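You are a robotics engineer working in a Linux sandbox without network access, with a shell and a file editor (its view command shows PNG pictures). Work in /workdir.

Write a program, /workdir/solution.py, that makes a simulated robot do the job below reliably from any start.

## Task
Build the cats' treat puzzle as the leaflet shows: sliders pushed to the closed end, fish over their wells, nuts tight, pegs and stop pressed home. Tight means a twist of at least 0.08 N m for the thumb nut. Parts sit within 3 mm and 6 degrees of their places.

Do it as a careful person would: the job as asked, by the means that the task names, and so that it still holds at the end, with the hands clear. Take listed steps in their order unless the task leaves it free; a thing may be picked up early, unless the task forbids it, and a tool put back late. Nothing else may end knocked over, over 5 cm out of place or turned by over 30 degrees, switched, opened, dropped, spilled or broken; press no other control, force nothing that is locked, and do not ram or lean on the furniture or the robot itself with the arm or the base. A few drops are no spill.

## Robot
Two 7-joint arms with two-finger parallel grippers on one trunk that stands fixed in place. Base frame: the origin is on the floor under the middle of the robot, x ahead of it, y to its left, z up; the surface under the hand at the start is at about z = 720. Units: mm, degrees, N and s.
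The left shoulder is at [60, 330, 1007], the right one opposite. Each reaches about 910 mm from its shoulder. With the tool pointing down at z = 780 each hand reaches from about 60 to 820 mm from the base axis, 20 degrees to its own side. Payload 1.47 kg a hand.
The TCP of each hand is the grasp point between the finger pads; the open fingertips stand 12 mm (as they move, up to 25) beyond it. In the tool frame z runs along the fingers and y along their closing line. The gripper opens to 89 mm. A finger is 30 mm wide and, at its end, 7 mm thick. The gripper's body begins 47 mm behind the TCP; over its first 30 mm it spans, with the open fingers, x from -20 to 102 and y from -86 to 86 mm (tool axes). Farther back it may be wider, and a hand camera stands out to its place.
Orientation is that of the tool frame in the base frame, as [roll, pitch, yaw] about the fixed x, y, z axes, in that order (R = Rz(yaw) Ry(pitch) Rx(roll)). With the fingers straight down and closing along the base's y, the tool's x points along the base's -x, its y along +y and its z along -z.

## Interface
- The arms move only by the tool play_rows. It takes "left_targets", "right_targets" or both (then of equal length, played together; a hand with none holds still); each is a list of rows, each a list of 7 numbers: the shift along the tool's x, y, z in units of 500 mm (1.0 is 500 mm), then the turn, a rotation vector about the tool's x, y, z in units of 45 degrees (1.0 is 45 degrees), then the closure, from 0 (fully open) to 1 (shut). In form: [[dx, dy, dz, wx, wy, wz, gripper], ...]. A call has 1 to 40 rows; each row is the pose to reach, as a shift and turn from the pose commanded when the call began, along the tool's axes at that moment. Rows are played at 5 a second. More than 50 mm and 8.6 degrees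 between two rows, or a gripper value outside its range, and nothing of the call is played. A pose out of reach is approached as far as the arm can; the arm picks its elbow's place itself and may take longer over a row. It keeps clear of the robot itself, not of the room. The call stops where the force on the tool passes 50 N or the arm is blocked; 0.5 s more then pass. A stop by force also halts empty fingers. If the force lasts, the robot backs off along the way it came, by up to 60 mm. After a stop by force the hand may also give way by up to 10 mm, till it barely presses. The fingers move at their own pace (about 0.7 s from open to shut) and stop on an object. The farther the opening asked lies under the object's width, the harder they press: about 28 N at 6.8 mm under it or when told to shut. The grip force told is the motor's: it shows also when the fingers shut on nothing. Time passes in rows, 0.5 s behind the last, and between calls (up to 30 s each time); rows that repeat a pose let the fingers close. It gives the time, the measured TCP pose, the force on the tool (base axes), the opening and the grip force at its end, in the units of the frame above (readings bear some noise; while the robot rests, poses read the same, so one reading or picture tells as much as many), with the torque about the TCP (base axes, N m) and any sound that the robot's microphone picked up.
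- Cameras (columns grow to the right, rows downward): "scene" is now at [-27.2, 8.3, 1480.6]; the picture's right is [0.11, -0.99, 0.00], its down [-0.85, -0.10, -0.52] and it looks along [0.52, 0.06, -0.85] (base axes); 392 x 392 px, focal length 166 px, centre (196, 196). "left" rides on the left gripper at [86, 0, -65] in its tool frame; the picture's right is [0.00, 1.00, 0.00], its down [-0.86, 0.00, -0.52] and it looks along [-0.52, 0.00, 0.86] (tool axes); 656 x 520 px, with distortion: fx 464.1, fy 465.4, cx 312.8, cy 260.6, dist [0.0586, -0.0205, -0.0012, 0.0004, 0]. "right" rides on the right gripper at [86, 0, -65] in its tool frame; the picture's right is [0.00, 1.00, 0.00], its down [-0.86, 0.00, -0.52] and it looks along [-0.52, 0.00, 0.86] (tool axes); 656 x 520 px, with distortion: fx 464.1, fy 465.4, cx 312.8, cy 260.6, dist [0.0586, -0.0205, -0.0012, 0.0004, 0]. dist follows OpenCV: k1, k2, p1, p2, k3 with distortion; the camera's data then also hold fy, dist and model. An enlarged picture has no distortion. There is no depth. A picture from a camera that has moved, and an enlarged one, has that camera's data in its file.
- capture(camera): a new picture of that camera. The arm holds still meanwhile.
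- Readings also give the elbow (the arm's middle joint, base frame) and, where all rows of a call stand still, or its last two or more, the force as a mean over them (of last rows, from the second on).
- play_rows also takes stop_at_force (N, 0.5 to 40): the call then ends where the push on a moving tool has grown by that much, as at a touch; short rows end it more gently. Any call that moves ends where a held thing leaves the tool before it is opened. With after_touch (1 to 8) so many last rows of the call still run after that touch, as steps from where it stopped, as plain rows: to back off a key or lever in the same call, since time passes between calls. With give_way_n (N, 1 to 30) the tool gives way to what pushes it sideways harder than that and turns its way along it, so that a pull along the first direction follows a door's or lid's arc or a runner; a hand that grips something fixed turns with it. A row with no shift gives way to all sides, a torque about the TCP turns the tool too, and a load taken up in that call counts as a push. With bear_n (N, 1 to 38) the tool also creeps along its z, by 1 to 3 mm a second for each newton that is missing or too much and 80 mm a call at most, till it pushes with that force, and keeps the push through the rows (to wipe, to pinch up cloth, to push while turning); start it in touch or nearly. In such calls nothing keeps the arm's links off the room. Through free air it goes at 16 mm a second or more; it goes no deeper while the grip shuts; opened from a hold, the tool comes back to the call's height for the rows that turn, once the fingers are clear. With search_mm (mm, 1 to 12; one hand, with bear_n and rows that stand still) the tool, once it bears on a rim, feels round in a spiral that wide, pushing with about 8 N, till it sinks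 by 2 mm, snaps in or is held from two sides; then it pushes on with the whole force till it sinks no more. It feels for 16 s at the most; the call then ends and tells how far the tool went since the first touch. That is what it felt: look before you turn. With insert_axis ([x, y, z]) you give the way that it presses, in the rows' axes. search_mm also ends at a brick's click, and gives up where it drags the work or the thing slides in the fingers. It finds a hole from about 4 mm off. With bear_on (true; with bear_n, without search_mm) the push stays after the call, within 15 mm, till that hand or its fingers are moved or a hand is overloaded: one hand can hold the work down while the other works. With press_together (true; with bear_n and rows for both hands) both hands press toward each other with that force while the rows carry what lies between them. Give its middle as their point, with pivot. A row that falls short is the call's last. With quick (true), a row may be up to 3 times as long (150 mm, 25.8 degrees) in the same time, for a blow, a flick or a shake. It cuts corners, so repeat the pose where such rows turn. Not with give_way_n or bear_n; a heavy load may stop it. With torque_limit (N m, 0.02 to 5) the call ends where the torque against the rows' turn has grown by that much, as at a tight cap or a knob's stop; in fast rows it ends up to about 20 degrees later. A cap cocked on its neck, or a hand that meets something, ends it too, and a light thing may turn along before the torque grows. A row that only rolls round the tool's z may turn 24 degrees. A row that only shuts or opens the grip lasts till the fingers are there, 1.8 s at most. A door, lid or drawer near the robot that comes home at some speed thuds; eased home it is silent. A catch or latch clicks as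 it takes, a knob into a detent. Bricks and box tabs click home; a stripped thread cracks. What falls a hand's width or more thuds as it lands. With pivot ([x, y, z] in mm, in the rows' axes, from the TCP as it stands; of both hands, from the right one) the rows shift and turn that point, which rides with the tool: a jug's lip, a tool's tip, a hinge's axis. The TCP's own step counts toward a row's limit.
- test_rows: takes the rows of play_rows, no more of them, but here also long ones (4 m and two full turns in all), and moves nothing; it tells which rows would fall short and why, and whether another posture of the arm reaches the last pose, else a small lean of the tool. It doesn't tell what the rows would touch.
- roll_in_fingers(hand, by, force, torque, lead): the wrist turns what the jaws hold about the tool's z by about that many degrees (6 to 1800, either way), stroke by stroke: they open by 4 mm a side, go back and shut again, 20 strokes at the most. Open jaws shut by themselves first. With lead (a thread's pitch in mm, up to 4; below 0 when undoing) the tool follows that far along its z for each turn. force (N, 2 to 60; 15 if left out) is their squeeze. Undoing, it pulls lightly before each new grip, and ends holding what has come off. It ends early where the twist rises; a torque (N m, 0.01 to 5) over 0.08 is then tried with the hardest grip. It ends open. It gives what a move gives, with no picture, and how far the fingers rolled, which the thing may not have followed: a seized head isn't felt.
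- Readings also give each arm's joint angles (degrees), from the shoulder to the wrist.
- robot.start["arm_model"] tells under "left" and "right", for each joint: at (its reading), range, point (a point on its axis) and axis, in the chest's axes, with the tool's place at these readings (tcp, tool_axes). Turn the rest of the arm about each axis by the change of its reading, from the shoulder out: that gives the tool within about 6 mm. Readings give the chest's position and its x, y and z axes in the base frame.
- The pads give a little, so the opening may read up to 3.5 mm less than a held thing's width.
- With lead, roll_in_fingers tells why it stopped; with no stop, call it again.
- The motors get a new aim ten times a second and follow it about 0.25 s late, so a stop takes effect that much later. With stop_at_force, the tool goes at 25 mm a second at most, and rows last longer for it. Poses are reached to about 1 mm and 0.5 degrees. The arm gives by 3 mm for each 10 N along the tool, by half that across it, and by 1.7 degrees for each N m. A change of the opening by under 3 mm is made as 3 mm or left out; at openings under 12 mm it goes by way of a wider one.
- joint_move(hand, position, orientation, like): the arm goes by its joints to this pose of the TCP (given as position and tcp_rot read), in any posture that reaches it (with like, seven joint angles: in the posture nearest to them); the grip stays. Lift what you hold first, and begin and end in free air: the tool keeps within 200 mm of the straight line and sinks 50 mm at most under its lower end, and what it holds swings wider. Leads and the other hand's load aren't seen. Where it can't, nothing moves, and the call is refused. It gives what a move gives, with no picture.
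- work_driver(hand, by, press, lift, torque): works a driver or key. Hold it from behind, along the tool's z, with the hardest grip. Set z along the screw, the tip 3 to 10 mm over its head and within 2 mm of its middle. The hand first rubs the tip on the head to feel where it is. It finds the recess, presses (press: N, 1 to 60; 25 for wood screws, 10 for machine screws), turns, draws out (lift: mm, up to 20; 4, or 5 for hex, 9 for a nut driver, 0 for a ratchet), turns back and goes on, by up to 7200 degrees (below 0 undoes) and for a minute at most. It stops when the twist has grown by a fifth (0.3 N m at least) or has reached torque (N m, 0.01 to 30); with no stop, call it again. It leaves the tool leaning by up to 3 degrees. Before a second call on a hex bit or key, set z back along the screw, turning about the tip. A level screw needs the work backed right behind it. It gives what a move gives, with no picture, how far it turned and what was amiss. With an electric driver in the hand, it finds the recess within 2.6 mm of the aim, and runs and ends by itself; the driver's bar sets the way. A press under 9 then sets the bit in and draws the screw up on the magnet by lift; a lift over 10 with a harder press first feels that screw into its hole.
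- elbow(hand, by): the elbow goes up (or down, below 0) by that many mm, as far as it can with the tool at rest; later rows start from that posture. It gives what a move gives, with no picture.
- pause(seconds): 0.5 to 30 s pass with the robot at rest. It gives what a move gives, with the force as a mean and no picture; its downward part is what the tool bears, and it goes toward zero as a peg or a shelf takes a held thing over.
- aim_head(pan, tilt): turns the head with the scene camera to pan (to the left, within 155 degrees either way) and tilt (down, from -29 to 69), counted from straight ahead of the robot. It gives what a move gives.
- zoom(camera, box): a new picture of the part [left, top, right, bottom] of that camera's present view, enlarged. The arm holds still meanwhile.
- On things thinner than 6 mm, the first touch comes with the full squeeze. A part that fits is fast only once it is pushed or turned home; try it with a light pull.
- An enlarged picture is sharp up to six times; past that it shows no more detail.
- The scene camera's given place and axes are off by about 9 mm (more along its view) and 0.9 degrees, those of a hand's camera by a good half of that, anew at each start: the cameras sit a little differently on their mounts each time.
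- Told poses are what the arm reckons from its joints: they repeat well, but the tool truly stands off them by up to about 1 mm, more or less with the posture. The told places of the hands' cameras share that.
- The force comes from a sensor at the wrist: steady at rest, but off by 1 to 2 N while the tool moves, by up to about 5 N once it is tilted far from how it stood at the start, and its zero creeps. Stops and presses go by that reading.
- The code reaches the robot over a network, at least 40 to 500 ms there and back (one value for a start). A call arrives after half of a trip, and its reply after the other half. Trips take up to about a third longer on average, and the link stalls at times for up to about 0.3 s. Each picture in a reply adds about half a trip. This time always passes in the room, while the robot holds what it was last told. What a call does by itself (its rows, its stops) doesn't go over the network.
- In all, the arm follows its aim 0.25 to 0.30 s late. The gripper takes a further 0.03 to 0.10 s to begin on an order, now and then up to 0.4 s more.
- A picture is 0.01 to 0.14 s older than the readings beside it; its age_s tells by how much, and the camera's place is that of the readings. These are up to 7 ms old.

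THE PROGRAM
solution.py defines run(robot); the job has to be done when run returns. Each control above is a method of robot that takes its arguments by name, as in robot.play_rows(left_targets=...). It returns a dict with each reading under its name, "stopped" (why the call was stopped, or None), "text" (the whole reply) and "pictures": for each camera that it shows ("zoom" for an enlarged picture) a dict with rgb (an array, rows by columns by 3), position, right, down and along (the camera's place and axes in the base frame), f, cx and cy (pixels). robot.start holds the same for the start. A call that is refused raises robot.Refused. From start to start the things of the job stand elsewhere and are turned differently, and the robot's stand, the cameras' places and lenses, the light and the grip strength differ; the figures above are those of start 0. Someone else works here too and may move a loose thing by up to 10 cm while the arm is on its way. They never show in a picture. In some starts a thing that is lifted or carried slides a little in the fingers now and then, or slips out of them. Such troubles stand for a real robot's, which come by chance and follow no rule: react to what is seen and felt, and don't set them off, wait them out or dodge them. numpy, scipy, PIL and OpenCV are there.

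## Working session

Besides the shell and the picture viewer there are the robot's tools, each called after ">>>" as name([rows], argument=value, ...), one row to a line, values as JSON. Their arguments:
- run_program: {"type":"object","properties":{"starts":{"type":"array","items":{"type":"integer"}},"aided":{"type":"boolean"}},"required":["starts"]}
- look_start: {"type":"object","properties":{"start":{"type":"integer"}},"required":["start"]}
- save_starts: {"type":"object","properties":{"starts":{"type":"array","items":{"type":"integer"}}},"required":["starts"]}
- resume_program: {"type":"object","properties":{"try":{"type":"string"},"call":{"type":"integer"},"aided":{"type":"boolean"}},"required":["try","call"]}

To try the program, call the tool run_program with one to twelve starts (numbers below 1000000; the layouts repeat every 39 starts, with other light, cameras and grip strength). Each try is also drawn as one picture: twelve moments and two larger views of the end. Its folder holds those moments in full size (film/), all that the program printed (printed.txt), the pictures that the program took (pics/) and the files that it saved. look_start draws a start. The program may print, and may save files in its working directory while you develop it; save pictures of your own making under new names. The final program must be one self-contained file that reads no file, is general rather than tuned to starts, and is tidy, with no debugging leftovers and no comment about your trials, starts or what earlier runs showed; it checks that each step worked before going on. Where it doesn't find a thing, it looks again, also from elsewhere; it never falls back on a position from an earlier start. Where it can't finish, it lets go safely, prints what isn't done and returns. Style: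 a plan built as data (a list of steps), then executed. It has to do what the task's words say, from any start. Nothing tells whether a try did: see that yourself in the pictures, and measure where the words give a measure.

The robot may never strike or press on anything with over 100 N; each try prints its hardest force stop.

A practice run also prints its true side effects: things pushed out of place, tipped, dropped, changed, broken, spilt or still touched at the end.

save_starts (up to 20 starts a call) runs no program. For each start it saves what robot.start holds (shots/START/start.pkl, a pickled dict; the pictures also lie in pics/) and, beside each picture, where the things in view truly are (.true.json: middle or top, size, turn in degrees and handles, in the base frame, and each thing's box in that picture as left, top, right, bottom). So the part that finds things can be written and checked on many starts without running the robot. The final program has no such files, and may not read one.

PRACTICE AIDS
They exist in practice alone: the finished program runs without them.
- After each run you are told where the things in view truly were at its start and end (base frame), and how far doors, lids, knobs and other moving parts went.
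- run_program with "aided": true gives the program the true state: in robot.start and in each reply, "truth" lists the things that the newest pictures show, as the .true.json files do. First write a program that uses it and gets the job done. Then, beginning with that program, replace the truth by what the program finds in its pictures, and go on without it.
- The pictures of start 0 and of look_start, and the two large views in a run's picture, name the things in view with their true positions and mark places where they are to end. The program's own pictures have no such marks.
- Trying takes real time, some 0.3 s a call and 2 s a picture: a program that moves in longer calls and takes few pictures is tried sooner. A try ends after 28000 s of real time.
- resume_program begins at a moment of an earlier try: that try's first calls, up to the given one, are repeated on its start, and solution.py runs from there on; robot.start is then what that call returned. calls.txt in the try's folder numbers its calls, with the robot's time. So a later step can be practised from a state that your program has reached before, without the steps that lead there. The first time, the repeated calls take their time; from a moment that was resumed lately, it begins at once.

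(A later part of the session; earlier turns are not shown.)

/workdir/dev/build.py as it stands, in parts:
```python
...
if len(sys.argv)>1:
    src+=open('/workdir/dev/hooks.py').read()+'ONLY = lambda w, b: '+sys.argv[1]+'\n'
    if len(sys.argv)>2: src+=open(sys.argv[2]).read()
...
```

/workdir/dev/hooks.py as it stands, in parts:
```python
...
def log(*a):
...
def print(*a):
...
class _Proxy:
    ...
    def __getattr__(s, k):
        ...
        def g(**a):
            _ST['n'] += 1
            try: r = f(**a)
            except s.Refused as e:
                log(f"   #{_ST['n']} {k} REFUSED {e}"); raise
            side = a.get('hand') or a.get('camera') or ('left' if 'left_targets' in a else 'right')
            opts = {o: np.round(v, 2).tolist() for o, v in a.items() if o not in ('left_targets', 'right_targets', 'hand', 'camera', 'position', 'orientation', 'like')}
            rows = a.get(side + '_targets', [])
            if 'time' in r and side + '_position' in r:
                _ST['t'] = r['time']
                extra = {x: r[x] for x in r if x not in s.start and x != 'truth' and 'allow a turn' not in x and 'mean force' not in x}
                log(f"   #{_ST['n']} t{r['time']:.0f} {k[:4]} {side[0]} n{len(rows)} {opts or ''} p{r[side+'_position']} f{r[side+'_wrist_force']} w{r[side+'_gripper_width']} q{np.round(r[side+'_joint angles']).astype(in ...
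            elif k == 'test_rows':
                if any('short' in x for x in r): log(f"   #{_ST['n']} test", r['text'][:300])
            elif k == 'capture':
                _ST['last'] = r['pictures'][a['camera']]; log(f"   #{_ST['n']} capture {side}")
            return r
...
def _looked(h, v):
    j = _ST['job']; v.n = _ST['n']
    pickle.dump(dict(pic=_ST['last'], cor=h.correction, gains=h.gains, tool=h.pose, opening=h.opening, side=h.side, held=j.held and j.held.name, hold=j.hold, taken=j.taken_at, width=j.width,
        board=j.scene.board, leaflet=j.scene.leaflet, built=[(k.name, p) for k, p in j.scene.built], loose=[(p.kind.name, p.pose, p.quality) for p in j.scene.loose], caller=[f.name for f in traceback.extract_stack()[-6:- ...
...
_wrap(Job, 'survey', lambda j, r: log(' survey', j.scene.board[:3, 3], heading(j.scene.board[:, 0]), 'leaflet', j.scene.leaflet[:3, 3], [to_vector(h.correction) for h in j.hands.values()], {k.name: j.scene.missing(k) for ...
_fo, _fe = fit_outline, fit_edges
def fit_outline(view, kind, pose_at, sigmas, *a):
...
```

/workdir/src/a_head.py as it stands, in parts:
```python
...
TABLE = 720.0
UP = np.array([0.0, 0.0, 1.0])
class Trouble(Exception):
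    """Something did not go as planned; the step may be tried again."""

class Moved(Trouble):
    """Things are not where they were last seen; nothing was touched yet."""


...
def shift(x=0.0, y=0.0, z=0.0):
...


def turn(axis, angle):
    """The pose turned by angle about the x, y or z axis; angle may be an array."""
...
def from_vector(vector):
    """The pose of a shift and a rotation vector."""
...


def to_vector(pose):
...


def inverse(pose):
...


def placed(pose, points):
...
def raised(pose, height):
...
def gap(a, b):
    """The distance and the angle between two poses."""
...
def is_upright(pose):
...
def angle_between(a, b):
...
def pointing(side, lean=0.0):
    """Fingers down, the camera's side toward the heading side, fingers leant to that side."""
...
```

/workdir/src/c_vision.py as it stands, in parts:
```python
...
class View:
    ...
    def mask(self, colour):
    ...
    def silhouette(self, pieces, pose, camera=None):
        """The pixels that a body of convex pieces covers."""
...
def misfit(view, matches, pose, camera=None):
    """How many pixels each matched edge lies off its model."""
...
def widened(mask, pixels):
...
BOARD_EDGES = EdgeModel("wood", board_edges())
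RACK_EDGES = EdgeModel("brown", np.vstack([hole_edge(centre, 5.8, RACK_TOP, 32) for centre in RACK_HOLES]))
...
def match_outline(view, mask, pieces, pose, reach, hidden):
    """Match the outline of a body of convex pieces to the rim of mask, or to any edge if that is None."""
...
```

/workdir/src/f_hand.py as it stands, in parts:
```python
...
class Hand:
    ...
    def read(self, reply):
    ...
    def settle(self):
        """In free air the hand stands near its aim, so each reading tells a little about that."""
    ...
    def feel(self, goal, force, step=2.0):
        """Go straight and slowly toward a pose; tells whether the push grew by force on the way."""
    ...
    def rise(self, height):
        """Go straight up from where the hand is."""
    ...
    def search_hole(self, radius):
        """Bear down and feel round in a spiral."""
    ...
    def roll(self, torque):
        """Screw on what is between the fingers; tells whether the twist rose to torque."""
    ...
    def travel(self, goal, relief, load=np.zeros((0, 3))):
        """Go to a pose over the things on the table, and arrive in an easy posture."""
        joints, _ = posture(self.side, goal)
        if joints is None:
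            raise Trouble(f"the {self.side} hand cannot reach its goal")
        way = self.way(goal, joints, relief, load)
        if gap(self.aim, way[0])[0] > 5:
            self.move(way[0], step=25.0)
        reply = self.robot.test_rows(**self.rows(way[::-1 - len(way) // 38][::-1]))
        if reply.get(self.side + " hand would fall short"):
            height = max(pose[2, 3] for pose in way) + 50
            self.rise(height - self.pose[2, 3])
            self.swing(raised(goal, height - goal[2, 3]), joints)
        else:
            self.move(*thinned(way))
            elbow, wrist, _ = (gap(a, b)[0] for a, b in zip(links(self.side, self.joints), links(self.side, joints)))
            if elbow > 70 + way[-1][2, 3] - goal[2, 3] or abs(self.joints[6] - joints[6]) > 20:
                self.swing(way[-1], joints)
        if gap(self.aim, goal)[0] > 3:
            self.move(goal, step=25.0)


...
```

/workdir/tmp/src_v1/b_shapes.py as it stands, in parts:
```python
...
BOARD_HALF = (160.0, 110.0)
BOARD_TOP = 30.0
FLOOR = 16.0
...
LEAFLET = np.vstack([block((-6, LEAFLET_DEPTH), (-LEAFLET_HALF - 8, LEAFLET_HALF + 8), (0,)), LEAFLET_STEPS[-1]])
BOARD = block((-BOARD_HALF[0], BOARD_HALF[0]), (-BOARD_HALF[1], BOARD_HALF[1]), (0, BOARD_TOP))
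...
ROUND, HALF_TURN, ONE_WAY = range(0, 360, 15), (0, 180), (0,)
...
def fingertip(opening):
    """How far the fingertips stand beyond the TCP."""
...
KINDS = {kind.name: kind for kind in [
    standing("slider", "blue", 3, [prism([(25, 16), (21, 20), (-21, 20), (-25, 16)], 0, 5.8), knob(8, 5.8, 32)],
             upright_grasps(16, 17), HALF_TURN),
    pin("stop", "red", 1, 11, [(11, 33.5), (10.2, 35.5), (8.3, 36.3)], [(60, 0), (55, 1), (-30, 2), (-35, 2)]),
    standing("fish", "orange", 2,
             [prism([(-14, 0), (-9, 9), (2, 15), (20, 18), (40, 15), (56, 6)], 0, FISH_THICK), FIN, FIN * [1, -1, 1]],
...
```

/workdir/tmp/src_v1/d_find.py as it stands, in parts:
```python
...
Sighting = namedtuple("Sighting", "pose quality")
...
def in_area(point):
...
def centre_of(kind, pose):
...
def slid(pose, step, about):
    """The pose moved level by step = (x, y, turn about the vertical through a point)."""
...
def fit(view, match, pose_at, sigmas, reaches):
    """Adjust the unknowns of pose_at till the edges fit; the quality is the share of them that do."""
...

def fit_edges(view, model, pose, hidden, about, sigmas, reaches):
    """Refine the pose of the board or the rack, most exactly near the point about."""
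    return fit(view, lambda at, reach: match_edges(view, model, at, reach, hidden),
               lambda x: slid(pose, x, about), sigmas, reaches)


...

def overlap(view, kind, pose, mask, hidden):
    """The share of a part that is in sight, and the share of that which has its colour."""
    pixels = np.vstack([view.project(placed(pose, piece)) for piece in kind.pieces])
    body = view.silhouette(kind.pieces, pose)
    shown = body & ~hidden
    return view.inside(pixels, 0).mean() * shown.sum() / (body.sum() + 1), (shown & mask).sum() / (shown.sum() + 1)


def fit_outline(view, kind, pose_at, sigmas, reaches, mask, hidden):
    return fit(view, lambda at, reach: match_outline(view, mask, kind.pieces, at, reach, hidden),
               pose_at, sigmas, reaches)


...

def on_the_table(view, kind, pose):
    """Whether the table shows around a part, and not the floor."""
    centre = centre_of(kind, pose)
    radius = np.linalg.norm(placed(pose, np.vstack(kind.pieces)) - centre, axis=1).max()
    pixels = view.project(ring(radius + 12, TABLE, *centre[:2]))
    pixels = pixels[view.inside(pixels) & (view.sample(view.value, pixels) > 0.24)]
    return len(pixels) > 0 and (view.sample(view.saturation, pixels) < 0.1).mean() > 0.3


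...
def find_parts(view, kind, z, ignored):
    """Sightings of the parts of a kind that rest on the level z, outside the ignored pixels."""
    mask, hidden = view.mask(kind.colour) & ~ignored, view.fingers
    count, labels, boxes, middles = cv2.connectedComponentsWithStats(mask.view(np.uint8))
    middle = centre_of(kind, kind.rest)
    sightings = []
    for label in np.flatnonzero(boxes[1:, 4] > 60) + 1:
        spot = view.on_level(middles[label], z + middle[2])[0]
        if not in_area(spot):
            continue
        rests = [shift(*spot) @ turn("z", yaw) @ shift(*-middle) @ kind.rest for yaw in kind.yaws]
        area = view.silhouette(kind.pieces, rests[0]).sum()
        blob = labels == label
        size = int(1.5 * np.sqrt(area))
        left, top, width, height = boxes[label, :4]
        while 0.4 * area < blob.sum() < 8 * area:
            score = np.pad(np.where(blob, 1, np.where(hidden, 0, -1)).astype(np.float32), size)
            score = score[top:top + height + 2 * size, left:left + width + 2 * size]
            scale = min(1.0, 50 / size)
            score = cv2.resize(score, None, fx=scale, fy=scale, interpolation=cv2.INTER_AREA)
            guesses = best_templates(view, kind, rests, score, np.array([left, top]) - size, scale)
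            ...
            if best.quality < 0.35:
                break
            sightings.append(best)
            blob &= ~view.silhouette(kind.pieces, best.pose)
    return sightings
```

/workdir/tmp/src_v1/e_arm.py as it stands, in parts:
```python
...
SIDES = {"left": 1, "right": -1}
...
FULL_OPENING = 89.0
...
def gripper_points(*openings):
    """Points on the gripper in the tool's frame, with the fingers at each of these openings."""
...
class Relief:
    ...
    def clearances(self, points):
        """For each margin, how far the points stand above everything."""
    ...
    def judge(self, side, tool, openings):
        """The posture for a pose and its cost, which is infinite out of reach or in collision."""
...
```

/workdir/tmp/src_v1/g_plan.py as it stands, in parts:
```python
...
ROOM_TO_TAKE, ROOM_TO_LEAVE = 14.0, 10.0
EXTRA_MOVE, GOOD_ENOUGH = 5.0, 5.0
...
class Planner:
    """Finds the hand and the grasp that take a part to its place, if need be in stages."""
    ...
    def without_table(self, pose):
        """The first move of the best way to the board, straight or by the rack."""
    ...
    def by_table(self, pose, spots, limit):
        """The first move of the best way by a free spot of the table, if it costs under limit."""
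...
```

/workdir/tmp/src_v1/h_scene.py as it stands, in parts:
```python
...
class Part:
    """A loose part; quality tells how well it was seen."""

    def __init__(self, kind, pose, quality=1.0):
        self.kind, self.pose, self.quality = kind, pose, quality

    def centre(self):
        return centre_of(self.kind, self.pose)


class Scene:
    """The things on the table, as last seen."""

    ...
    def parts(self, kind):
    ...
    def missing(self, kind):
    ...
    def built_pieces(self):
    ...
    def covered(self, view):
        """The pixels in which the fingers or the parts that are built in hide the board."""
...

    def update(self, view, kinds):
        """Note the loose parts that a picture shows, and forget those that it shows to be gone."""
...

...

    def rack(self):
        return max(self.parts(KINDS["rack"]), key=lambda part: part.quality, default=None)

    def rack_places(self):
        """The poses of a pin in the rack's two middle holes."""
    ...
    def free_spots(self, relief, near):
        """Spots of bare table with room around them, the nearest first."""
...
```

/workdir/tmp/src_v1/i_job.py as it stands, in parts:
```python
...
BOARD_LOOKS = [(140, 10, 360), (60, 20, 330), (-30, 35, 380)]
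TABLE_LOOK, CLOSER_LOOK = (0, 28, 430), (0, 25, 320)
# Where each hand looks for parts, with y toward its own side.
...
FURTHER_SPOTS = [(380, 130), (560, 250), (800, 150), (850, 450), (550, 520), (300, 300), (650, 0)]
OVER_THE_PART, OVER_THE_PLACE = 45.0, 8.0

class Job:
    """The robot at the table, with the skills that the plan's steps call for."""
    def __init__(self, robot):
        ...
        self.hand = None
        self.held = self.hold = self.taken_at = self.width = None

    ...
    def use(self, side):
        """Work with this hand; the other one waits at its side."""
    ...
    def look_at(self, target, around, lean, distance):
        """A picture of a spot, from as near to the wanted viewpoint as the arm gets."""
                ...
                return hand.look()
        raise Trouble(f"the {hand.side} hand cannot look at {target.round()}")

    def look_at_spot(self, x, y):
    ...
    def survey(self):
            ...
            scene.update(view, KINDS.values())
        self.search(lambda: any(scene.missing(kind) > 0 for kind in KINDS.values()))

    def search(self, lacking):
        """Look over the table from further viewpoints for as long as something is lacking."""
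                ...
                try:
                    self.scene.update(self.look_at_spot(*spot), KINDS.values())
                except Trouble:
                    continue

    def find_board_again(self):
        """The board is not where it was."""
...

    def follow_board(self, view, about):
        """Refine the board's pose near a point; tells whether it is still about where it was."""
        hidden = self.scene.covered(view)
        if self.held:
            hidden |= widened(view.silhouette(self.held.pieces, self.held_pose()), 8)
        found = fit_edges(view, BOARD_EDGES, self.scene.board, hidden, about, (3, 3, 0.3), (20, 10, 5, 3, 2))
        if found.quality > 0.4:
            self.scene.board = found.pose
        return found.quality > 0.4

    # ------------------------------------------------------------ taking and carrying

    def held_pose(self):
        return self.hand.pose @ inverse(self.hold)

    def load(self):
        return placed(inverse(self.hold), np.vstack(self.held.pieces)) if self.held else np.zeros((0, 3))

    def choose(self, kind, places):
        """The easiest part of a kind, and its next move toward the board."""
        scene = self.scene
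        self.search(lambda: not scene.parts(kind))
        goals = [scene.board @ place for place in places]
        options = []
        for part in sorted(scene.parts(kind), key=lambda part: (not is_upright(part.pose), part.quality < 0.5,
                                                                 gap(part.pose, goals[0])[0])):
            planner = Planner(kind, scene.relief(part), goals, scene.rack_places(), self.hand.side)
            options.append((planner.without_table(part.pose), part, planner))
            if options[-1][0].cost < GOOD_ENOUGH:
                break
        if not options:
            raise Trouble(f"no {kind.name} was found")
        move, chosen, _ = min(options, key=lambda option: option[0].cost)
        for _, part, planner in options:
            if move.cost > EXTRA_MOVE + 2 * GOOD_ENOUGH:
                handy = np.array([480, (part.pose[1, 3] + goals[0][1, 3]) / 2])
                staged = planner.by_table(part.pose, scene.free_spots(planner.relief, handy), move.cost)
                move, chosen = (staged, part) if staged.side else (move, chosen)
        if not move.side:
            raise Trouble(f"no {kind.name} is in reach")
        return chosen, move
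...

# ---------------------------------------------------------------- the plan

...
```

View /workdir/tmp/a.png

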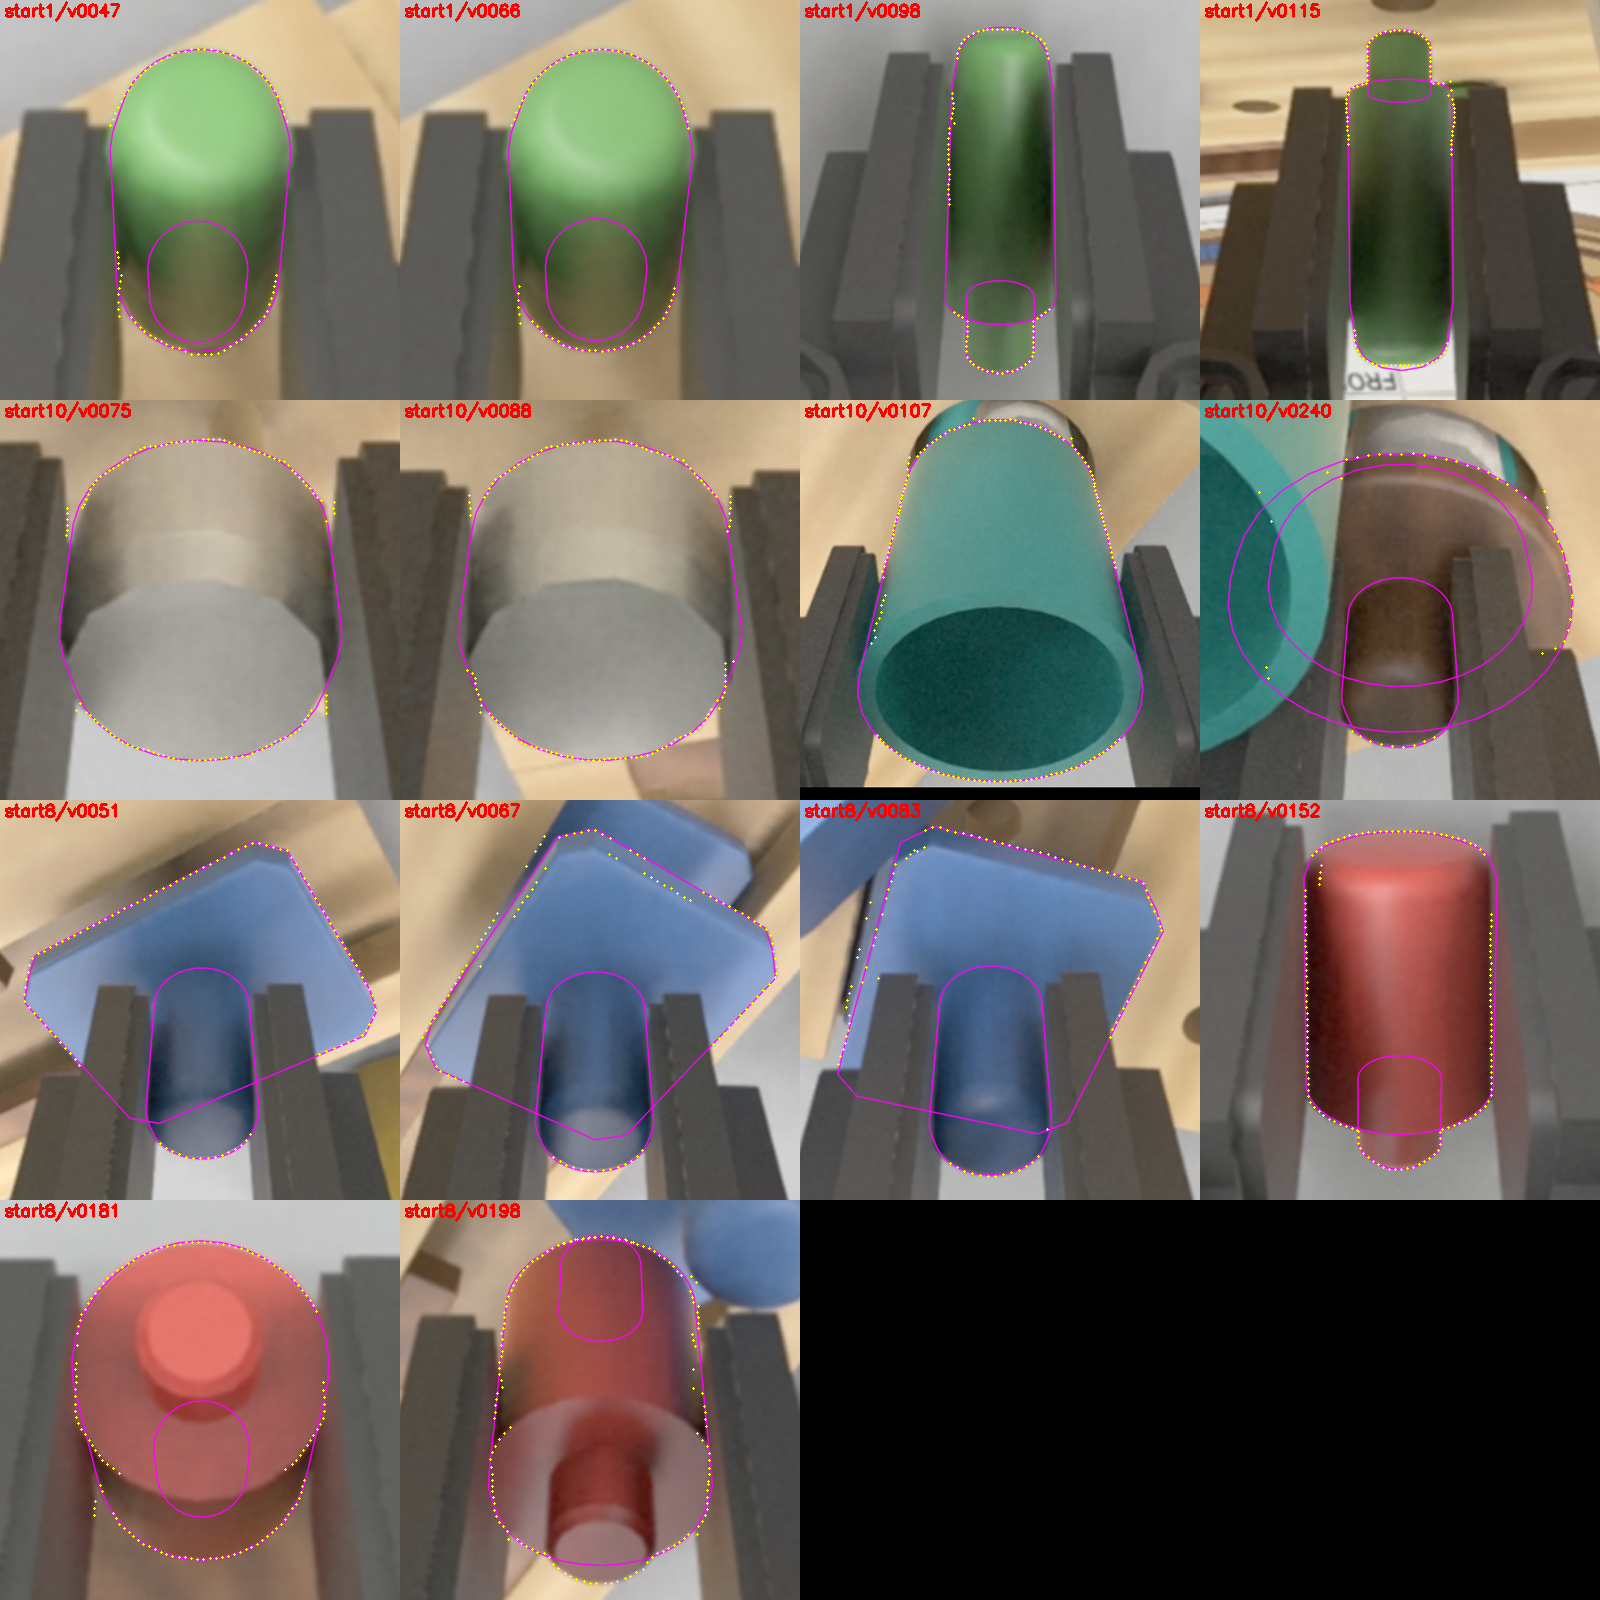

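```bash
cd /workdir; python - <<'E'
s=open('src/d_find.py').read()
a=s.index('def fit_outline(')
s=s[:a]+'''def fit_outline(view, pieces, pose_at, sigmas, reaches, mask, hidden):
    return fit(view, lambda at, reach: match_outline(view, mask, pieces, at, reach, hidden), pose_at, sigmas, reaches)


def fit_any_edges(view, pieces, pose_at, sigmas, hidden):
    """Fit without regard to colour, which fails in the shade and in light thrown back by the wood."""
    pose = fit_outline(view, pieces, pose_at, sigmas, (10, 6, 3), None, hidden).pose
    matches = match_outline(view, None, pieces, pose, 8, hidden)
    return Sighting(pose, (abs(misfit(view, matches, pose)) < 1.5).sum() / (matches.tried + 8))


def fit_part(view, kind, pose, mask, hidden, reaches=(6, 3, 2)):
    """Refine the pose of a part at rest."""
    turns = len(kind.yaws) > 1 and is_upright(pose) == is_upright(kind.rest)
    start, about = pose, centre_of(kind, pose)
    pose, quality = fit_outline(view, kind.pieces, lambda x: slid(start, x, about), (10, 10, 10 if turns else 0.01),
                                reaches, mask, hidden)
    shown, coloured = overlap(view, kind.pieces, pose, mask, hidden)
    return Sighting(pose, quality * coloured ** 2 * min(1.0, shown / 0.7) ** 2)


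def either_way(view, kind, seen, mask, hidden):
    """A pin that is seen end on looks alike both ways round; such a sighting counts for less."""
    turned_round = fit_part(view, kind, slid(seen.pose, (0, 0, 180), centre_of(kind, seen.pose)), mask, hidden,
                            (12, 6, 3, 2))
    worse, better = sorted([seen, turned_round], key=lambda sighting: sighting.quality)
    return Sighting(better.pose, better.quality * np.interp(better.quality - worse.quality, (0.08, 0.2), (0.5, 1)))


'''+s[s.index('def on_the_table('):]
s=s.replace('''def overlap(view, kind, pose, mask, hidden):''','''def overlap(view, pieces, pose, mask, hidden):''').replace('''for piece in kind.pieces])
    body = view.silhouette(kind.pieces, pose)''','''for piece in pieces])
    body = view.silhouette(pieces, pose)''')
s=s.replace('''        if not in_area(spot):
''','''        if not in_area(spot) or angle_between(view.pose[:3, 3] - spot, UP) > 65:
''')
s=s.replace('''            sightings.append(best)
''','''            sightings.append(best if is_upright(kind.rest) else either_way(view, kind, best, mask, hidden))
''')
open('src/d_find.py','w').write(s)

s=open('src/h_scene.py').read()
a,b=s.index('    def update('),s.index('    def rack(')
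s=s[:a]+'''    def update(self, view, kinds, on_board=False):
        """Note the loose parts that a picture shows, and forget those that it shows to be gone."""
        board, built = view.silhouette([BOARD], self.board), view.silhouette(self.built_pieces(), self.board)
        ignored = board | built | view.silhouette([LEAFLET], self.leaflet)
        for kind in kinds:
            for part in self.parts(kind):
                others = [placed(other.pose, piece) for other in self.loose if other is not part
                          and other.kind.colour != kind.colour for piece in other.kind.pieces]
                hidden = view.fingers | view.silhouette(others, np.eye(4)) | (built if part.on_board() else ignored)
                shown, coloured = overlap(view, kind.pieces, part.pose, view.mask(kind.colour), hidden)
                if shown > 0.7 and coloured < 0.3 and np.linalg.norm(view.pose[:3, 3] - part.centre()) < 480:
                    self.loose.remove(part)
            sightings = [seen for seen in find_parts(view, kind, TABLE, ignored) if on_the_table(view, kind, seen.pose)]
            if on_board:
                sightings += [seen for seen in find_parts(view, kind, TABLE + BOARD_TOP, built)
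                              if seen.quality > 0.5 and self.over_board(centre_of(kind, seen.pose))]
            for pose, quality in sightings:
                distance = np.linalg.norm(view.pose[:3, 3] - centre_of(kind, pose))
                self.note(Part(kind, pose, quality * np.clip(380 / distance, 0.8, 1.15)))

    def over_board(self, point):
        return bool(np.all(abs(placed(inverse(self.board), point)[:2]) < BOARD_HALF))

    def note(self, seen):
        """Keep the better of two sightings of one part; a pin in the rack is known without any."""
        same = [part for part in self.parts(seen.kind) if np.linalg.norm((part.centre() - seen.centre())[:2]) < 15]
        if all(part.quality < seen.quality and is_upright(part.pose) == is_upright(seen.pose) for part in same):
            self.loose = [part for part in self.loose if part not in same] + [seen]

'''+s[b:]
s=s.replace('''        return centre_of(self.kind, self.pose)
''','''        return centre_of(self.kind, self.pose)

    def on_board(self):
        return placed(self.pose, np.vstack(self.kind.pieces))[:, 2].min() > TABLE + FLOOR - 2
''')
open('src/h_scene.py','w').write(s)

s=open('src/i_job.py').read()
a,b=s.index('    def follow_board('),s.index('# ---------------------------------------------------------------- the plan')
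s=s[:a]+'''    def follow_board(self, view, about):
        """Refine the board's pose near a point; tells whether it is still about where it was."""
        hidden = self.scene.covered(view)
        if self.held:
            hidden |= widened(view.silhouette(self.held.kind.pieces, self.held_pose()), 8)
        found = fit_edges(view, BOARD_EDGES, self.scene.board, hidden, about, (3, 3, 0.3), (20, 10, 5, 3, 2))
        if found.quality > 0.4:
            self.scene.board = found.pose
        return found.quality > 0.4

    def look_closer(self, kind, spot, enough):
        """Look down on a spot from several sides, till enough() says so."""
        for look in CLOSER_LOOKS:
            try:
                view = self.look_at(spot, *look)
            except OutOfReach:
                continue
            self.scene.update(view, [kind], on_board=self.scene.missing(kind) > 0)
            if enough():
                return

    # ------------------------------------------------------------ taking and carrying

    def held_pose(self):
        return self.hand.pose @ inverse(self.hold)

    def load(self):
        return placed(inverse(self.hold), np.vstack(self.held.kind.pieces)) if self.held else np.zeros((0, 3))

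    def choose(self, kind, places):
        """The easiest part of a kind, and its next move toward the board."""
        scene = self.scene
        self.search(lambda: not scene.parts(kind), [kind])
        goals = [scene.board @ place for place in places]
        in_the_way = [part for part in scene.parts(kind) if part.on_board()]
        options = []
        for part in sorted(in_the_way or scene.parts(kind), key=lambda part: (
                not is_upright(part.pose), part.quality < WELL_SEEN, gap(part.pose, goals[0])[0])):
            planner = Planner(kind, scene.relief(part), goals, scene.rack_places(), self.hand.side)
            options.append((planner.without_table(part.pose), part, planner))
            if options[-1][0].cost < GOOD_ENOUGH:
                break
        if not options:
            raise Trouble(f"no {kind.name} was found")
        move, chosen, _ = min(options, key=lambda option: option[0].cost)
        for _, part, planner in options:
            if move.cost > EXTRA_MOVE + 2 * GOOD_ENOUGH:
                handy = np.array([480, (part.pose[1, 3] + goals[0][1, 3]) / 2])
                staged = planner.by_table(part.pose, scene.free_spots(planner.relief, handy), move.cost)
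                move, chosen = (staged, part) if staged.side else (move, chosen)
        if not move.side:
            raise Trouble(f"no {kind.name} is in reach")
        return chosen, move

    def find_anew(self, part):
        """Forget a part and look for it around the place where it was."""
        kind, scene, spot = part.kind, self.scene, part.centre()
        scene.loose = [other for other in scene.loose if other is not part]
        self.look_closer(kind, spot, lambda: any(
            np.linalg.norm(other.centre() - spot) < 20 and other.quality > WELL_SEEN for other in scene.parts(kind))
            or scene.missing(kind) <= 0 and all(other.quality > WELL_SEEN for other in scene.parts(kind)))
        for other in scene.parts(kind):
            other.doubted |= np.linalg.norm(other.centre() - spot) < 20

    def take(self, part, move):
        """Look at a part and its neighbours from close by, and grip it."""
        hand, kind, scene = self.use(move.side), part.kind, self.scene
        if part.quality < WELL_SEEN and not part.doubted:
            self.find_anew(part)
            raise Moved(f"the {kind.name} needed a closer look")
        hand.asked = move.width + ROOM_TO_TAKE
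        hand.travel(raised(part.pose @ move.hold, OVER_THE_PART), scene.relief())
        view = hand.look()
        pose, quality = fit_part(view, kind, part.pose, view.mask(kind.colour), view.fingers, (14, 8, 4, 2))
        distance, angle = gap(pose, part.pose)
        if quality < (0.25 if part.doubted else 0.4) or distance > 6 or angle > 8:
            self.find_anew(part)
            raise Moved(f"the {kind.name} is not where it was")
        part.pose, part.quality, tool = pose, np.inf, pose @ move.hold
        scene.update(view, KINDS.values())
        part.quality = 1.0
        if not scene.relief(part).clearances(placed(tool, gripper_points(move.width, hand.asked)))[0] > -1:
            raise Moved(f"something has come to lie by the {kind.name}")
        hand.move(raised(tool, 25))
        if hand.feel(tool, force=8, step=5) and hand.pose[2, 3] > tool[2, 3] + 2:
            part.quality = 0.0
            raise Trouble(f"the fingers met something on their way to the {kind.name}")
        hand.grip(move.width - 10)
        if not -5 < hand.opening - move.width < 4:
            part.quality = 0.0
            raise Trouble(f"the {kind.name} was not gripped")
        scene.loose = [other for other in scene.loose if other is not part]
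        off = to_vector(inverse(tool) @ hand.pose)
        self.held, self.width = part, move.width
        self.hold = move.hold @ from_vector(off * [1, 0, 1, 0, 1, 0])

    def follow_held(self, view):
        """Measure how the part sits in the fingers; it may have slid or turned between the pads."""
        kind, tool, lay = self.held.kind, self.hand.pose, self.held.pose
        hidden, pinched = widened(view.fingers, 2), shift(z=fingertip(self.width) - 8)
        grip = lay @ self.hold @ pinched

        def fit_from(start, sigmas):
            def pose_at(x):
                x = x + start
                return tool @ pinched @ shift(*x[:3]) @ turn("y", x[3]) @ inverse(grip) @ slid(lay, (0, 0, x[4]), grip[:3, 3])
            spin = 3.0 if kind.symmetry is not ROUND else 0.3
            return fit_any_edges(view, kind.pieces, pose_at, (*sigmas, spin), hidden)

        best = fit_from(np.zeros(5), (0.6, 0.4, 0.6, 0.6))
        if best.quality < 0.72:
            starts = itertools.product((0, -4, 4, -8, 8), (0,), (0, 4, -4, 8, 12), (0, -12, 12), (0,))
            slid_to = max((fit_from(np.array(start), (3, 0.4, 3, 6)) for start in starts), key=lambda seen: seen.quality)
            best = slid_to if slid_to.quality > best.quality + 0.12 else best
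        if best.quality < 0.4:
            raise Trouble(f"the {kind.name} is not seen in the fingers")
        self.hold = inverse(best.pose) @ tool

    def hover(self, goal):
        """Carry the part to just over a pose; gives a picture taken there."""
        relief, pieces = self.scene.relief(), self.held.kind.pieces
        underside = np.vstack([*pieces, *[piece * [share, share, 1] for piece in pieces for share in (0, 0.5)]])
        height = OVER_THE_PLACE - relief.clearances(placed(goal, underside))[1]
        self.hand.travel(raised(goal @ self.hold, height), relief, self.load())
        if self.hand.opening < self.width - 6:
            raise Trouble(f"the {self.held.kind.name} was dropped")
        view = self.hand.look()
        self.follow_held(view)
        return view

    def above(self, goal):
        """How far the held part is above a pose."""
        return self.held_pose()[2, 3] - goal[2, 3]

    def lower(self, goal, force):
        """Lower the part by feel toward a pose."""
        hand, tool = self.hand, goal @ self.hold
        hand.move(raised(tool, max(self.above(goal), 6)))
        hand.feel(raised(tool, -6), force)

    def insert(self, goal, allowed, force=5.0):
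        """Lower the part to within allowed of a pose; on a rim, feel for the hole."""
        self.lower(goal, force)
        if self.above(goal) > allowed:
            self.hand.search_hole(4)
            self.hand.feel(raised(self.hand.aim, -6 - max(0, self.above(goal))), force)
        if self.above(goal) > allowed:
            raise Trouble(f"the {self.held.kind.name} does not go in")

    def let_go(self):
        self.hand.grip(self.width + ROOM_TO_LEAVE)
        self.held = None
        self.hand.settle()
        self.hand.rise(OVER_THE_PART)

    def set_aside(self, goal):
        """Put the part on the table or into the rack, to take it anew."""
        kind, rack = self.held.kind, self.scene.rack()
        view = self.hover(goal)
        if is_upright(goal) != is_upright(kind.rest):
            hidden = widened(view.fingers | view.silhouette(kind.pieces, self.held_pose()), 6)
            found = fit_edges(view, RACK_EDGES, rack.pose, hidden, goal[:3, 3], (4, 4, 1.5), (20, 10, 5, 3, 2))
            if found.quality < 0.35:
                rack.quality = 0.0
                raise Trouble("the rack is not where it was")
            goal, rack.pose = found.pose @ inverse(rack.pose) @ goal, found.pose
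            self.insert(goal, 4)
        else:
            self.lower(goal, 3)
        self.scene.loose.append(Part(kind, goal))
        self.let_go()

    def bring(self, step):
        """Bring a part over its place on the board; gives its poses on the way in."""
        for _ in range(MOVES_PER_PART):
            part, move = self.choose(step.kind, step.places)
            try:
                self.take(part, move)
            except Moved as news:
                print("  ", news)
                continue
            if move.target != "board":
                self.set_aside(move.goal)
                continue
            spin = inverse(self.scene.board @ step.places[0]) @ move.goal
            if not self.follow_board(self.hover(move.goal), move.goal[:3, 3]):
                self.find_board_again()
                self.follow_board(self.hover(self.scene.board @ step.places[0] @ spin), move.goal[:3, 3])
            return [self.scene.board @ place @ spin for place in step.places]
        raise Trouble(f"no grasp of the {step.kind.name} suits its place")

    def inspect(self, kind, place):
        """Where a part that was just set in shows to be, from its place in the board."""
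        scene, view = self.scene, self.hand.look()
        hidden = widened(view.fingers, 2)
        scene.built.append((kind, place))
        self.follow_board(view, placed(scene.board @ place, np.zeros(3)))
        goal, sunk = scene.board @ place, BOARD_TOP - place[2, 3]
        pieces = [np.maximum(piece, (-np.inf, -np.inf, sunk)) for piece in kind.pieces if piece[:, 2].max() > sunk + 1]
        seen = fit_any_edges(view, pieces, lambda x: goal @ shift(*x[:3]) @ turn("z", x[3]),
                             (1, 1, 2, 8 if kind.symmetry is ONE_WAY else 0.01), hidden)
        _, coloured = overlap(view, pieces, seen.pose, view.mask(kind.colour), hidden)
        print("   inspect", round(seen.quality, 2), round(coloured, 2), to_vector(inverse(goal) @ seen.pose).round(1))

    # ------------------------------------------------------------ the skills

    def set_in(self, step):
        """A fish on its stud, a cup in its recess or a lid on its cup."""
        goal, = self.bring(step)
        self.insert(goal, 2.5)
        print("   above", round(self.above(goal), 1))
        self.let_go()
        self.inspect(step.kind, step.places[0])

    def slide_in(self, step):
        bay, end = self.bring(step)
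        self.insert(bay, 3)
        print("   above", round(self.above(bay), 1))
        hand, along = self.hand, -self.scene.board[:3, 0]
        tool = raised(end @ self.hold, self.above(end) + 0.5)
        hand.feel(shift(*-8 * along) @ tool, force=8, step=5)
        hand.feel(shift(*5 * along) @ tool, force=4, step=1.5)
        print("   short", to_vector(inverse(end) @ self.held_pose()).round(1))
        self.let_go()
        self.inspect(step.kind, step.places[-1])

    def screw_on(self, step):
        goal, = self.bring(step)
        self.insert(goal, 6.5)
        print("   above", round(self.above(goal), 1))
        tight = any(self.hand.roll(NUT_TORQUE) for _ in range(4))
        print("   tight", tight)
        self.let_go()
        self.inspect(step.kind, step.places[0])

    def plug_in(self, step):
        goal, = self.bring(step)
        self.insert(goal, 5, force=8)
        print("   above", round(self.above(goal), 1))
        self.let_go()
        self.inspect(step.kind, step.places[0])

    def press_home(self, step):
        """Press on the top of a pin with the shut fingers till it snaps."""
        scene, relief = self.scene, self.scene.relief()
        top = step.places[0] @ shift(z=np.vstack(step.kind.pieces)[:, 2].max() + fingertip(0))
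        options = [(relief.judge(side, raised(scene.board @ top @ pointing(spin), 2), (0,))[1] + (side != self.hand.side)
                    + gap(scene.board @ top @ pointing(spin), self.hands[side].pose)[1] / 90, side, spin)
                   for side, spin in itertools.product(SIDES, ROUND)]
        _, side, spin = min(options)
        hand = self.use(side)
        hand.asked, hand.heard = 0, ""
        hand.travel(raised(scene.board @ top @ pointing(spin), 20), relief)
        self.follow_board(hand.look(), placed(scene.board @ top, np.zeros(3)))
        tool = scene.board @ top @ pointing(spin)
        hand.move(raised(tool, 8))
        for force in (20, 30, 40):
            hand.feel(raised(tool, -28), force)
            print("   pressed", force, round(hand.pose[2, 3] - tool[2, 3], 1), hand.heard)
            if "snap" in hand.heard:
                break
        hand.move(raised(tool, 20), step=20)

    def recover(self):
        """Free the hand after trouble; a part in it goes back where it came from."""
        hand, part = self.hand, self.held
        if part and hand.opening > self.width - 6:
            try:
                hand.rise(15)
                return self.set_aside(part.pose)
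            except Trouble:
                hand.feel(raised(hand.aim, -150), force=3, step=5)
        if part:
            part.pose, self.held = self.held_pose(), None
        hand.grip(min(FULL_OPENING, hand.opening + ROOM_TO_LEAVE))
        hand.settle()
        hand.rise(40)
        if part:
            self.find_anew(part)


'''+s[b:]
s=s.replace('''TABLE_LOOK, CLOSER_LOOK = (0, 28, 430), (0, 25, 320)''','''TABLE_LOOK = (0, 28, 430)
CLOSER_LOOKS = [(0, 28, 290), (70, 20, 330), (-50, 20, 330)]''')
s=s.replace("OVER_THE_PART, OVER_THE_PLACE = 45.0, 8.0","OVER_THE_PART, OVER_THE_PLACE = 55.0, 8.0\nWELL_SEEN, MOVES_PER_PART, NUT_TORQUE = 0.6, 8, 0.15")
s=s.replace("self.held = self.hold = self.taken_at = self.width = None","self.held = self.hold = self.width = None")
s=s.replace('''raise Trouble(f"the {hand.side} hand cannot look''','''raise OutOfReach(f"the {hand.side} hand cannot look''')
s=s.replace('''for kind in KINDS.values()))

    def search(self, lacking):''','''for kind in KINDS.values()), KINDS.values())

    def search(self, lacking, kinds):''').replace('''                    self.scene.update(self.look_at_spot(*spot), KINDS.values())
                except Trouble:''','''                    self.scene.update(self.look_at_spot(*spot), kinds)
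                except OutOfReach:''')
open('src/i_job.py','w').write(s)
s=open('src/h_scene.py').read()
s=s.replace('''    """A loose part; quality tells how well it was seen."""''','''    """A loose part; quality tells how well it was seen, doubted that it has had its closer look."""''').replace("self.kind, self.pose, self.quality = kind, pose, quality","self.kind, self.pose, self.quality, self.doubted = kind, pose, quality, False")
open('src/h_scene.py','w').write(s)
s=open('src/a_head.py').read()
s=s.replace('''class Moved(''','''class OutOfReach(Trouble):
    """The arm has no posture for a pose."""


class Moved(''')
open('src/a_head.py','w').write(s)
s=open('src/f_hand.py').read()
s=s.replace('raise Trouble(f"the {self.side} hand cannot reach','raise OutOfReach(f"the {self.side} hand cannot reach')
open('src/f_hand.py','w').write(s)

s=open('dev/hooks.py').read()
s=s.replace("and 'mean force' not in x}","and 'mean force' not in x and 'stopped in' not in x}\n                if 'truth' in r: _ST['truth'] = r['truth']")
s=s.replace("_ST['last'] = r['pictures'][a['camera']];","_ST['last'] = r['pictures'][a['camera']]; _ST['truth'] = r.get('truth');")
s=s.replace("held=j.held and j.held.name, hold=j.hold, taken=j.taken_at,","held=j.held and j.held.kind.name, hold=j.hold, lay=j.held and j.held.pose, truth=_ST.get('truth'),")
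a,b=s.index("_fo, _fe ="),s.index("def fit_edges(")
s=s[:a]+'''_fa, _fe, _fp = fit_any_edges, fit_edges, fit_part
def fit_any_edges(view, pieces, pose_at, sigmas, hidden):
    r = _fa(view, pieces, pose_at, sigmas, hidden)
    if sigmas[0] < 1: _ST['firm'] = r.quality
    _ST['best'] = r.quality if sigmas[0] < 1 else max(_ST.get('best', 0), r.quality)
    return r
def fit_part(view, kind, pose, *a):
    r = _fp(view, kind, pose, *a)
    if sys._getframe(1).f_code.co_name == 'take': log('  seen q%.2f' % r.quality, centre_of(kind, r.pose) - centre_of(kind, pose), 'turn %.1f' % gap(r.pose, pose)[1])
    return r
_fh = Job.follow_held
def _follow_held(j, v):
    old = j.hold
    try: _fh(j, v)
    finally:
        c = centre_of(j.held.kind, j.held_pose()); t = [np.array(x['middle']) - c for x in (_ST.get('truth') or []) if 'middle' in x and np.linalg.norm(np.array(x['middle']) - c) < 20]
        log('  held q%.2f/%.2f' % (_ST['firm'], _ST['best']), to_vector(old @ inverse(j.hold)), 'true-est', *t)
Job.follow_held = _follow_held
'''+s[b:]
open('dev/hooks.py','w').write(s)
E
python - <<'E'
import pickle,json
print(json.dumps(json.load(open('/workdir/shots/0/pics/000_left.true.json')) if 0 else 0))
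import glob
f=glob.glob('/workdir/shots/0/**/*.true.json',recursive=True); print(f); print(open(f[0]).read()[:900])
E
cat dev/undef.py | head -30; cat tmp/det.py
```

```text
0
['/workdir/shots/0/pics/000_scene.true.json', '/workdir/shots/0/pics/000_right.true.json', '/workdir/shots/0/pics/000_left.true.json']
{"time_s": 0.0, "things": [{"name": "puzzle board", "centre": [488.0, 85.0, 744.0], "size": [320.0, 220.0, 49.0], "yaw": -178.0, "tilt": 0, "foot_top_z": [720.0, 769.0], "box": [167, 161, 214, 216]}, {"name": "blue slider", "centre": [307.0, -167.0, 736.0], "size": [50.0, 40.0, 32.0], "yaw": -87.0, "tilt": 0, "foot_top_z": [720.0, 752.0], "box": [234, 219, 244, 227]}, {"name": "blue slider", "centre": [416.0, -131.0, 736.0], "size": [50.0, 40.0, 32.0], "yaw": -59.0, "tilt": 0, "foot_top_z": [720.0, 752.0], "box": [226, 198, 237, 207]}, {"name": "blue slider", "centre": [507.0, -114.0, 736.0], "size": [50.0, 40.0, 32.0], "yaw": 105.0, "tilt": 0, "foot_top_z": [720.0, 752.0], "box": [223, 184, 234, 192]}, {"name": "teal cup", "centre": [270.0, 117.0, 747.0], "size": [46.0, 46.0, 54.0], "yaw": -146.0, "tilt": 0, "foot_top_z": [720.0, 774.0], "box": [175, 215, 185, 228]}, {"name": "cup lid",
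import ast,builtins,sys
t=ast.parse(open('/workdir/solution.py').read())
defined=set(dir(builtins)); used={}
for n in ast.walk(t):
    if isinstance(n,(ast.FunctionDef,ast.ClassDef)): defined.add(n.name)
    elif isinstance(n,ast.arg): defined.add(n.arg)
    elif isinstance(n,ast.alias): defined.add((n.asname or n.name).split('.')[0])
    elif isinstance(n,ast.ExceptHandler) and n.name: defined.add(n.name)
    elif isinstance(n,ast.Name):
        if isinstance(n.ctx,ast.Load): used[n.id]=n.lineno
        else: defined.add(n.id)
attrs={n.attr for n in ast.walk(t) if isinstance(n,ast.Attribute)}
print('undefined',{k:v for k,v in used.items() if k not in defined}); print('unused',[d for d in defined-set(dir(builtins)) if d not in used and d not in attrs])
import sys,time; sys.path.insert(0,'dev')
from lib import *
def outline(im,v,pieces,pose,c):
    for p in pieces:
        h=cv2.convexHull(np.round(np.clip(v.project(placed(pose,p)),-3000,3000)*16).astype('i4')); cv2.polylines(im,[h],True,c,1,cv2.LINE_AA,4)
def tool(l):
    T=shift(*l['p']); T[:3,:3]=l['R']; return T
if __name__=='__main__':
  for s in map(int,sys.argv[1:]):
    d=pickle.load(open(f'runs/007_start{s}/log.pkl','rb')); st=d['start']
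    tb=[t for t in st['truth'] if t['name']=='puzzle board'][0]
    t0=time.time(); b=search_board(View(st['pictures']['scene'])); print(s,'truth',tb['centre'],tb['yaw'],'scene',b.pose[:2,3],heading(b.pose[:,0]),b.quality,time.time()-t0)
    V=[]
    for k,c in (('R','right'),('L','left')):
        g=View(st['pictures'][c]).gains
        L=[l for l in d[k] if l['tag'][0]=='b']; vs=[View(l['pic'],gains=g) for l in L]
        t0=time.time(); b=search_board(vs[0]); cor,B=calibrate(vs,[tool(l) for l in L],b.pose)
        print('  ',k,b.pose[:2,3],round(heading(b.pose[:,0])),round(b.quality,2),'->',B.pose[:2,3],round(heading(B.pose[:,0]),2),round(B.quality,2),to_vector(cor),round(time.time()-t0,2))
        V+=[View(l['pic'],cor,g) for l in d[k]]
    lf=search_leaflet(V); print('  leaflet',lf.pose[:2,3],heading(lf.pose[:,0]),lf.quality)
    ims=[]; t0=time.time(); found={}
    for v in V:
        ig=v.silhouette([BOARD],B.pose)|v.silhouette([LEAFLET],lf.pose); im=v.rgb.clip(0,255).astype('u1').copy()
        outline(im,v,[LEAFLET],lf.pose,(255,0,255))
        for kind in KINDS.values():
            for sg in find_parts(v,kind,TABLE,ig):
                outline(im,v,kind.pieces,sg.pose,(255,0,0)); c=centre_of(kind,sg.pose); found.setdefault(kind.name,[]).append((c,sg.quality))
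                cv2.putText(im,f'{kind.name} {sg.quality:.2f}',tuple(v.project(c).astype(int)+[10,-15]),0,.6,(0,0,0),2)
        ims.append(cv2.resize(im,None,fx=.6,fy=.6,interpolation=cv2.INTER_AREA))
    print('  time/view',(time.time()-t0)/len(V))
    for n,f in found.items():
        G=[]
        for c,q in sorted(f,key=lambda a:-a[1]):
            g=[g for g in G if np.linalg.norm(g[0][0]-c)<20]
            (g[0].append((c,q)) if g else G.append([(c,q)]))
        print('  ',n,len(G),'/',KINDS[n].count,[(g[0][0][:2].round().tolist(),round(float(g[0][1]),2),len(g),round(float(max(np.linalg.norm(g[0][0]-c) for c,_ in g)),1)) for g in G] if len(G)!=KINDS[n].count else [(round(float(g[0][1]),2),len(g),round(float(max(np.linalg.norm(g[0][0]-c) for c,_ in g)),1)) for g in G])
    ims+=[ims[0]*0]*(-len(ims)%4)
    cv2.imwrite(f'tmp/d{s}.png',np.vstack([np.hstack(ims[i:i+4]) for i in range(0,len(ims),4)])[...,::-1])
```

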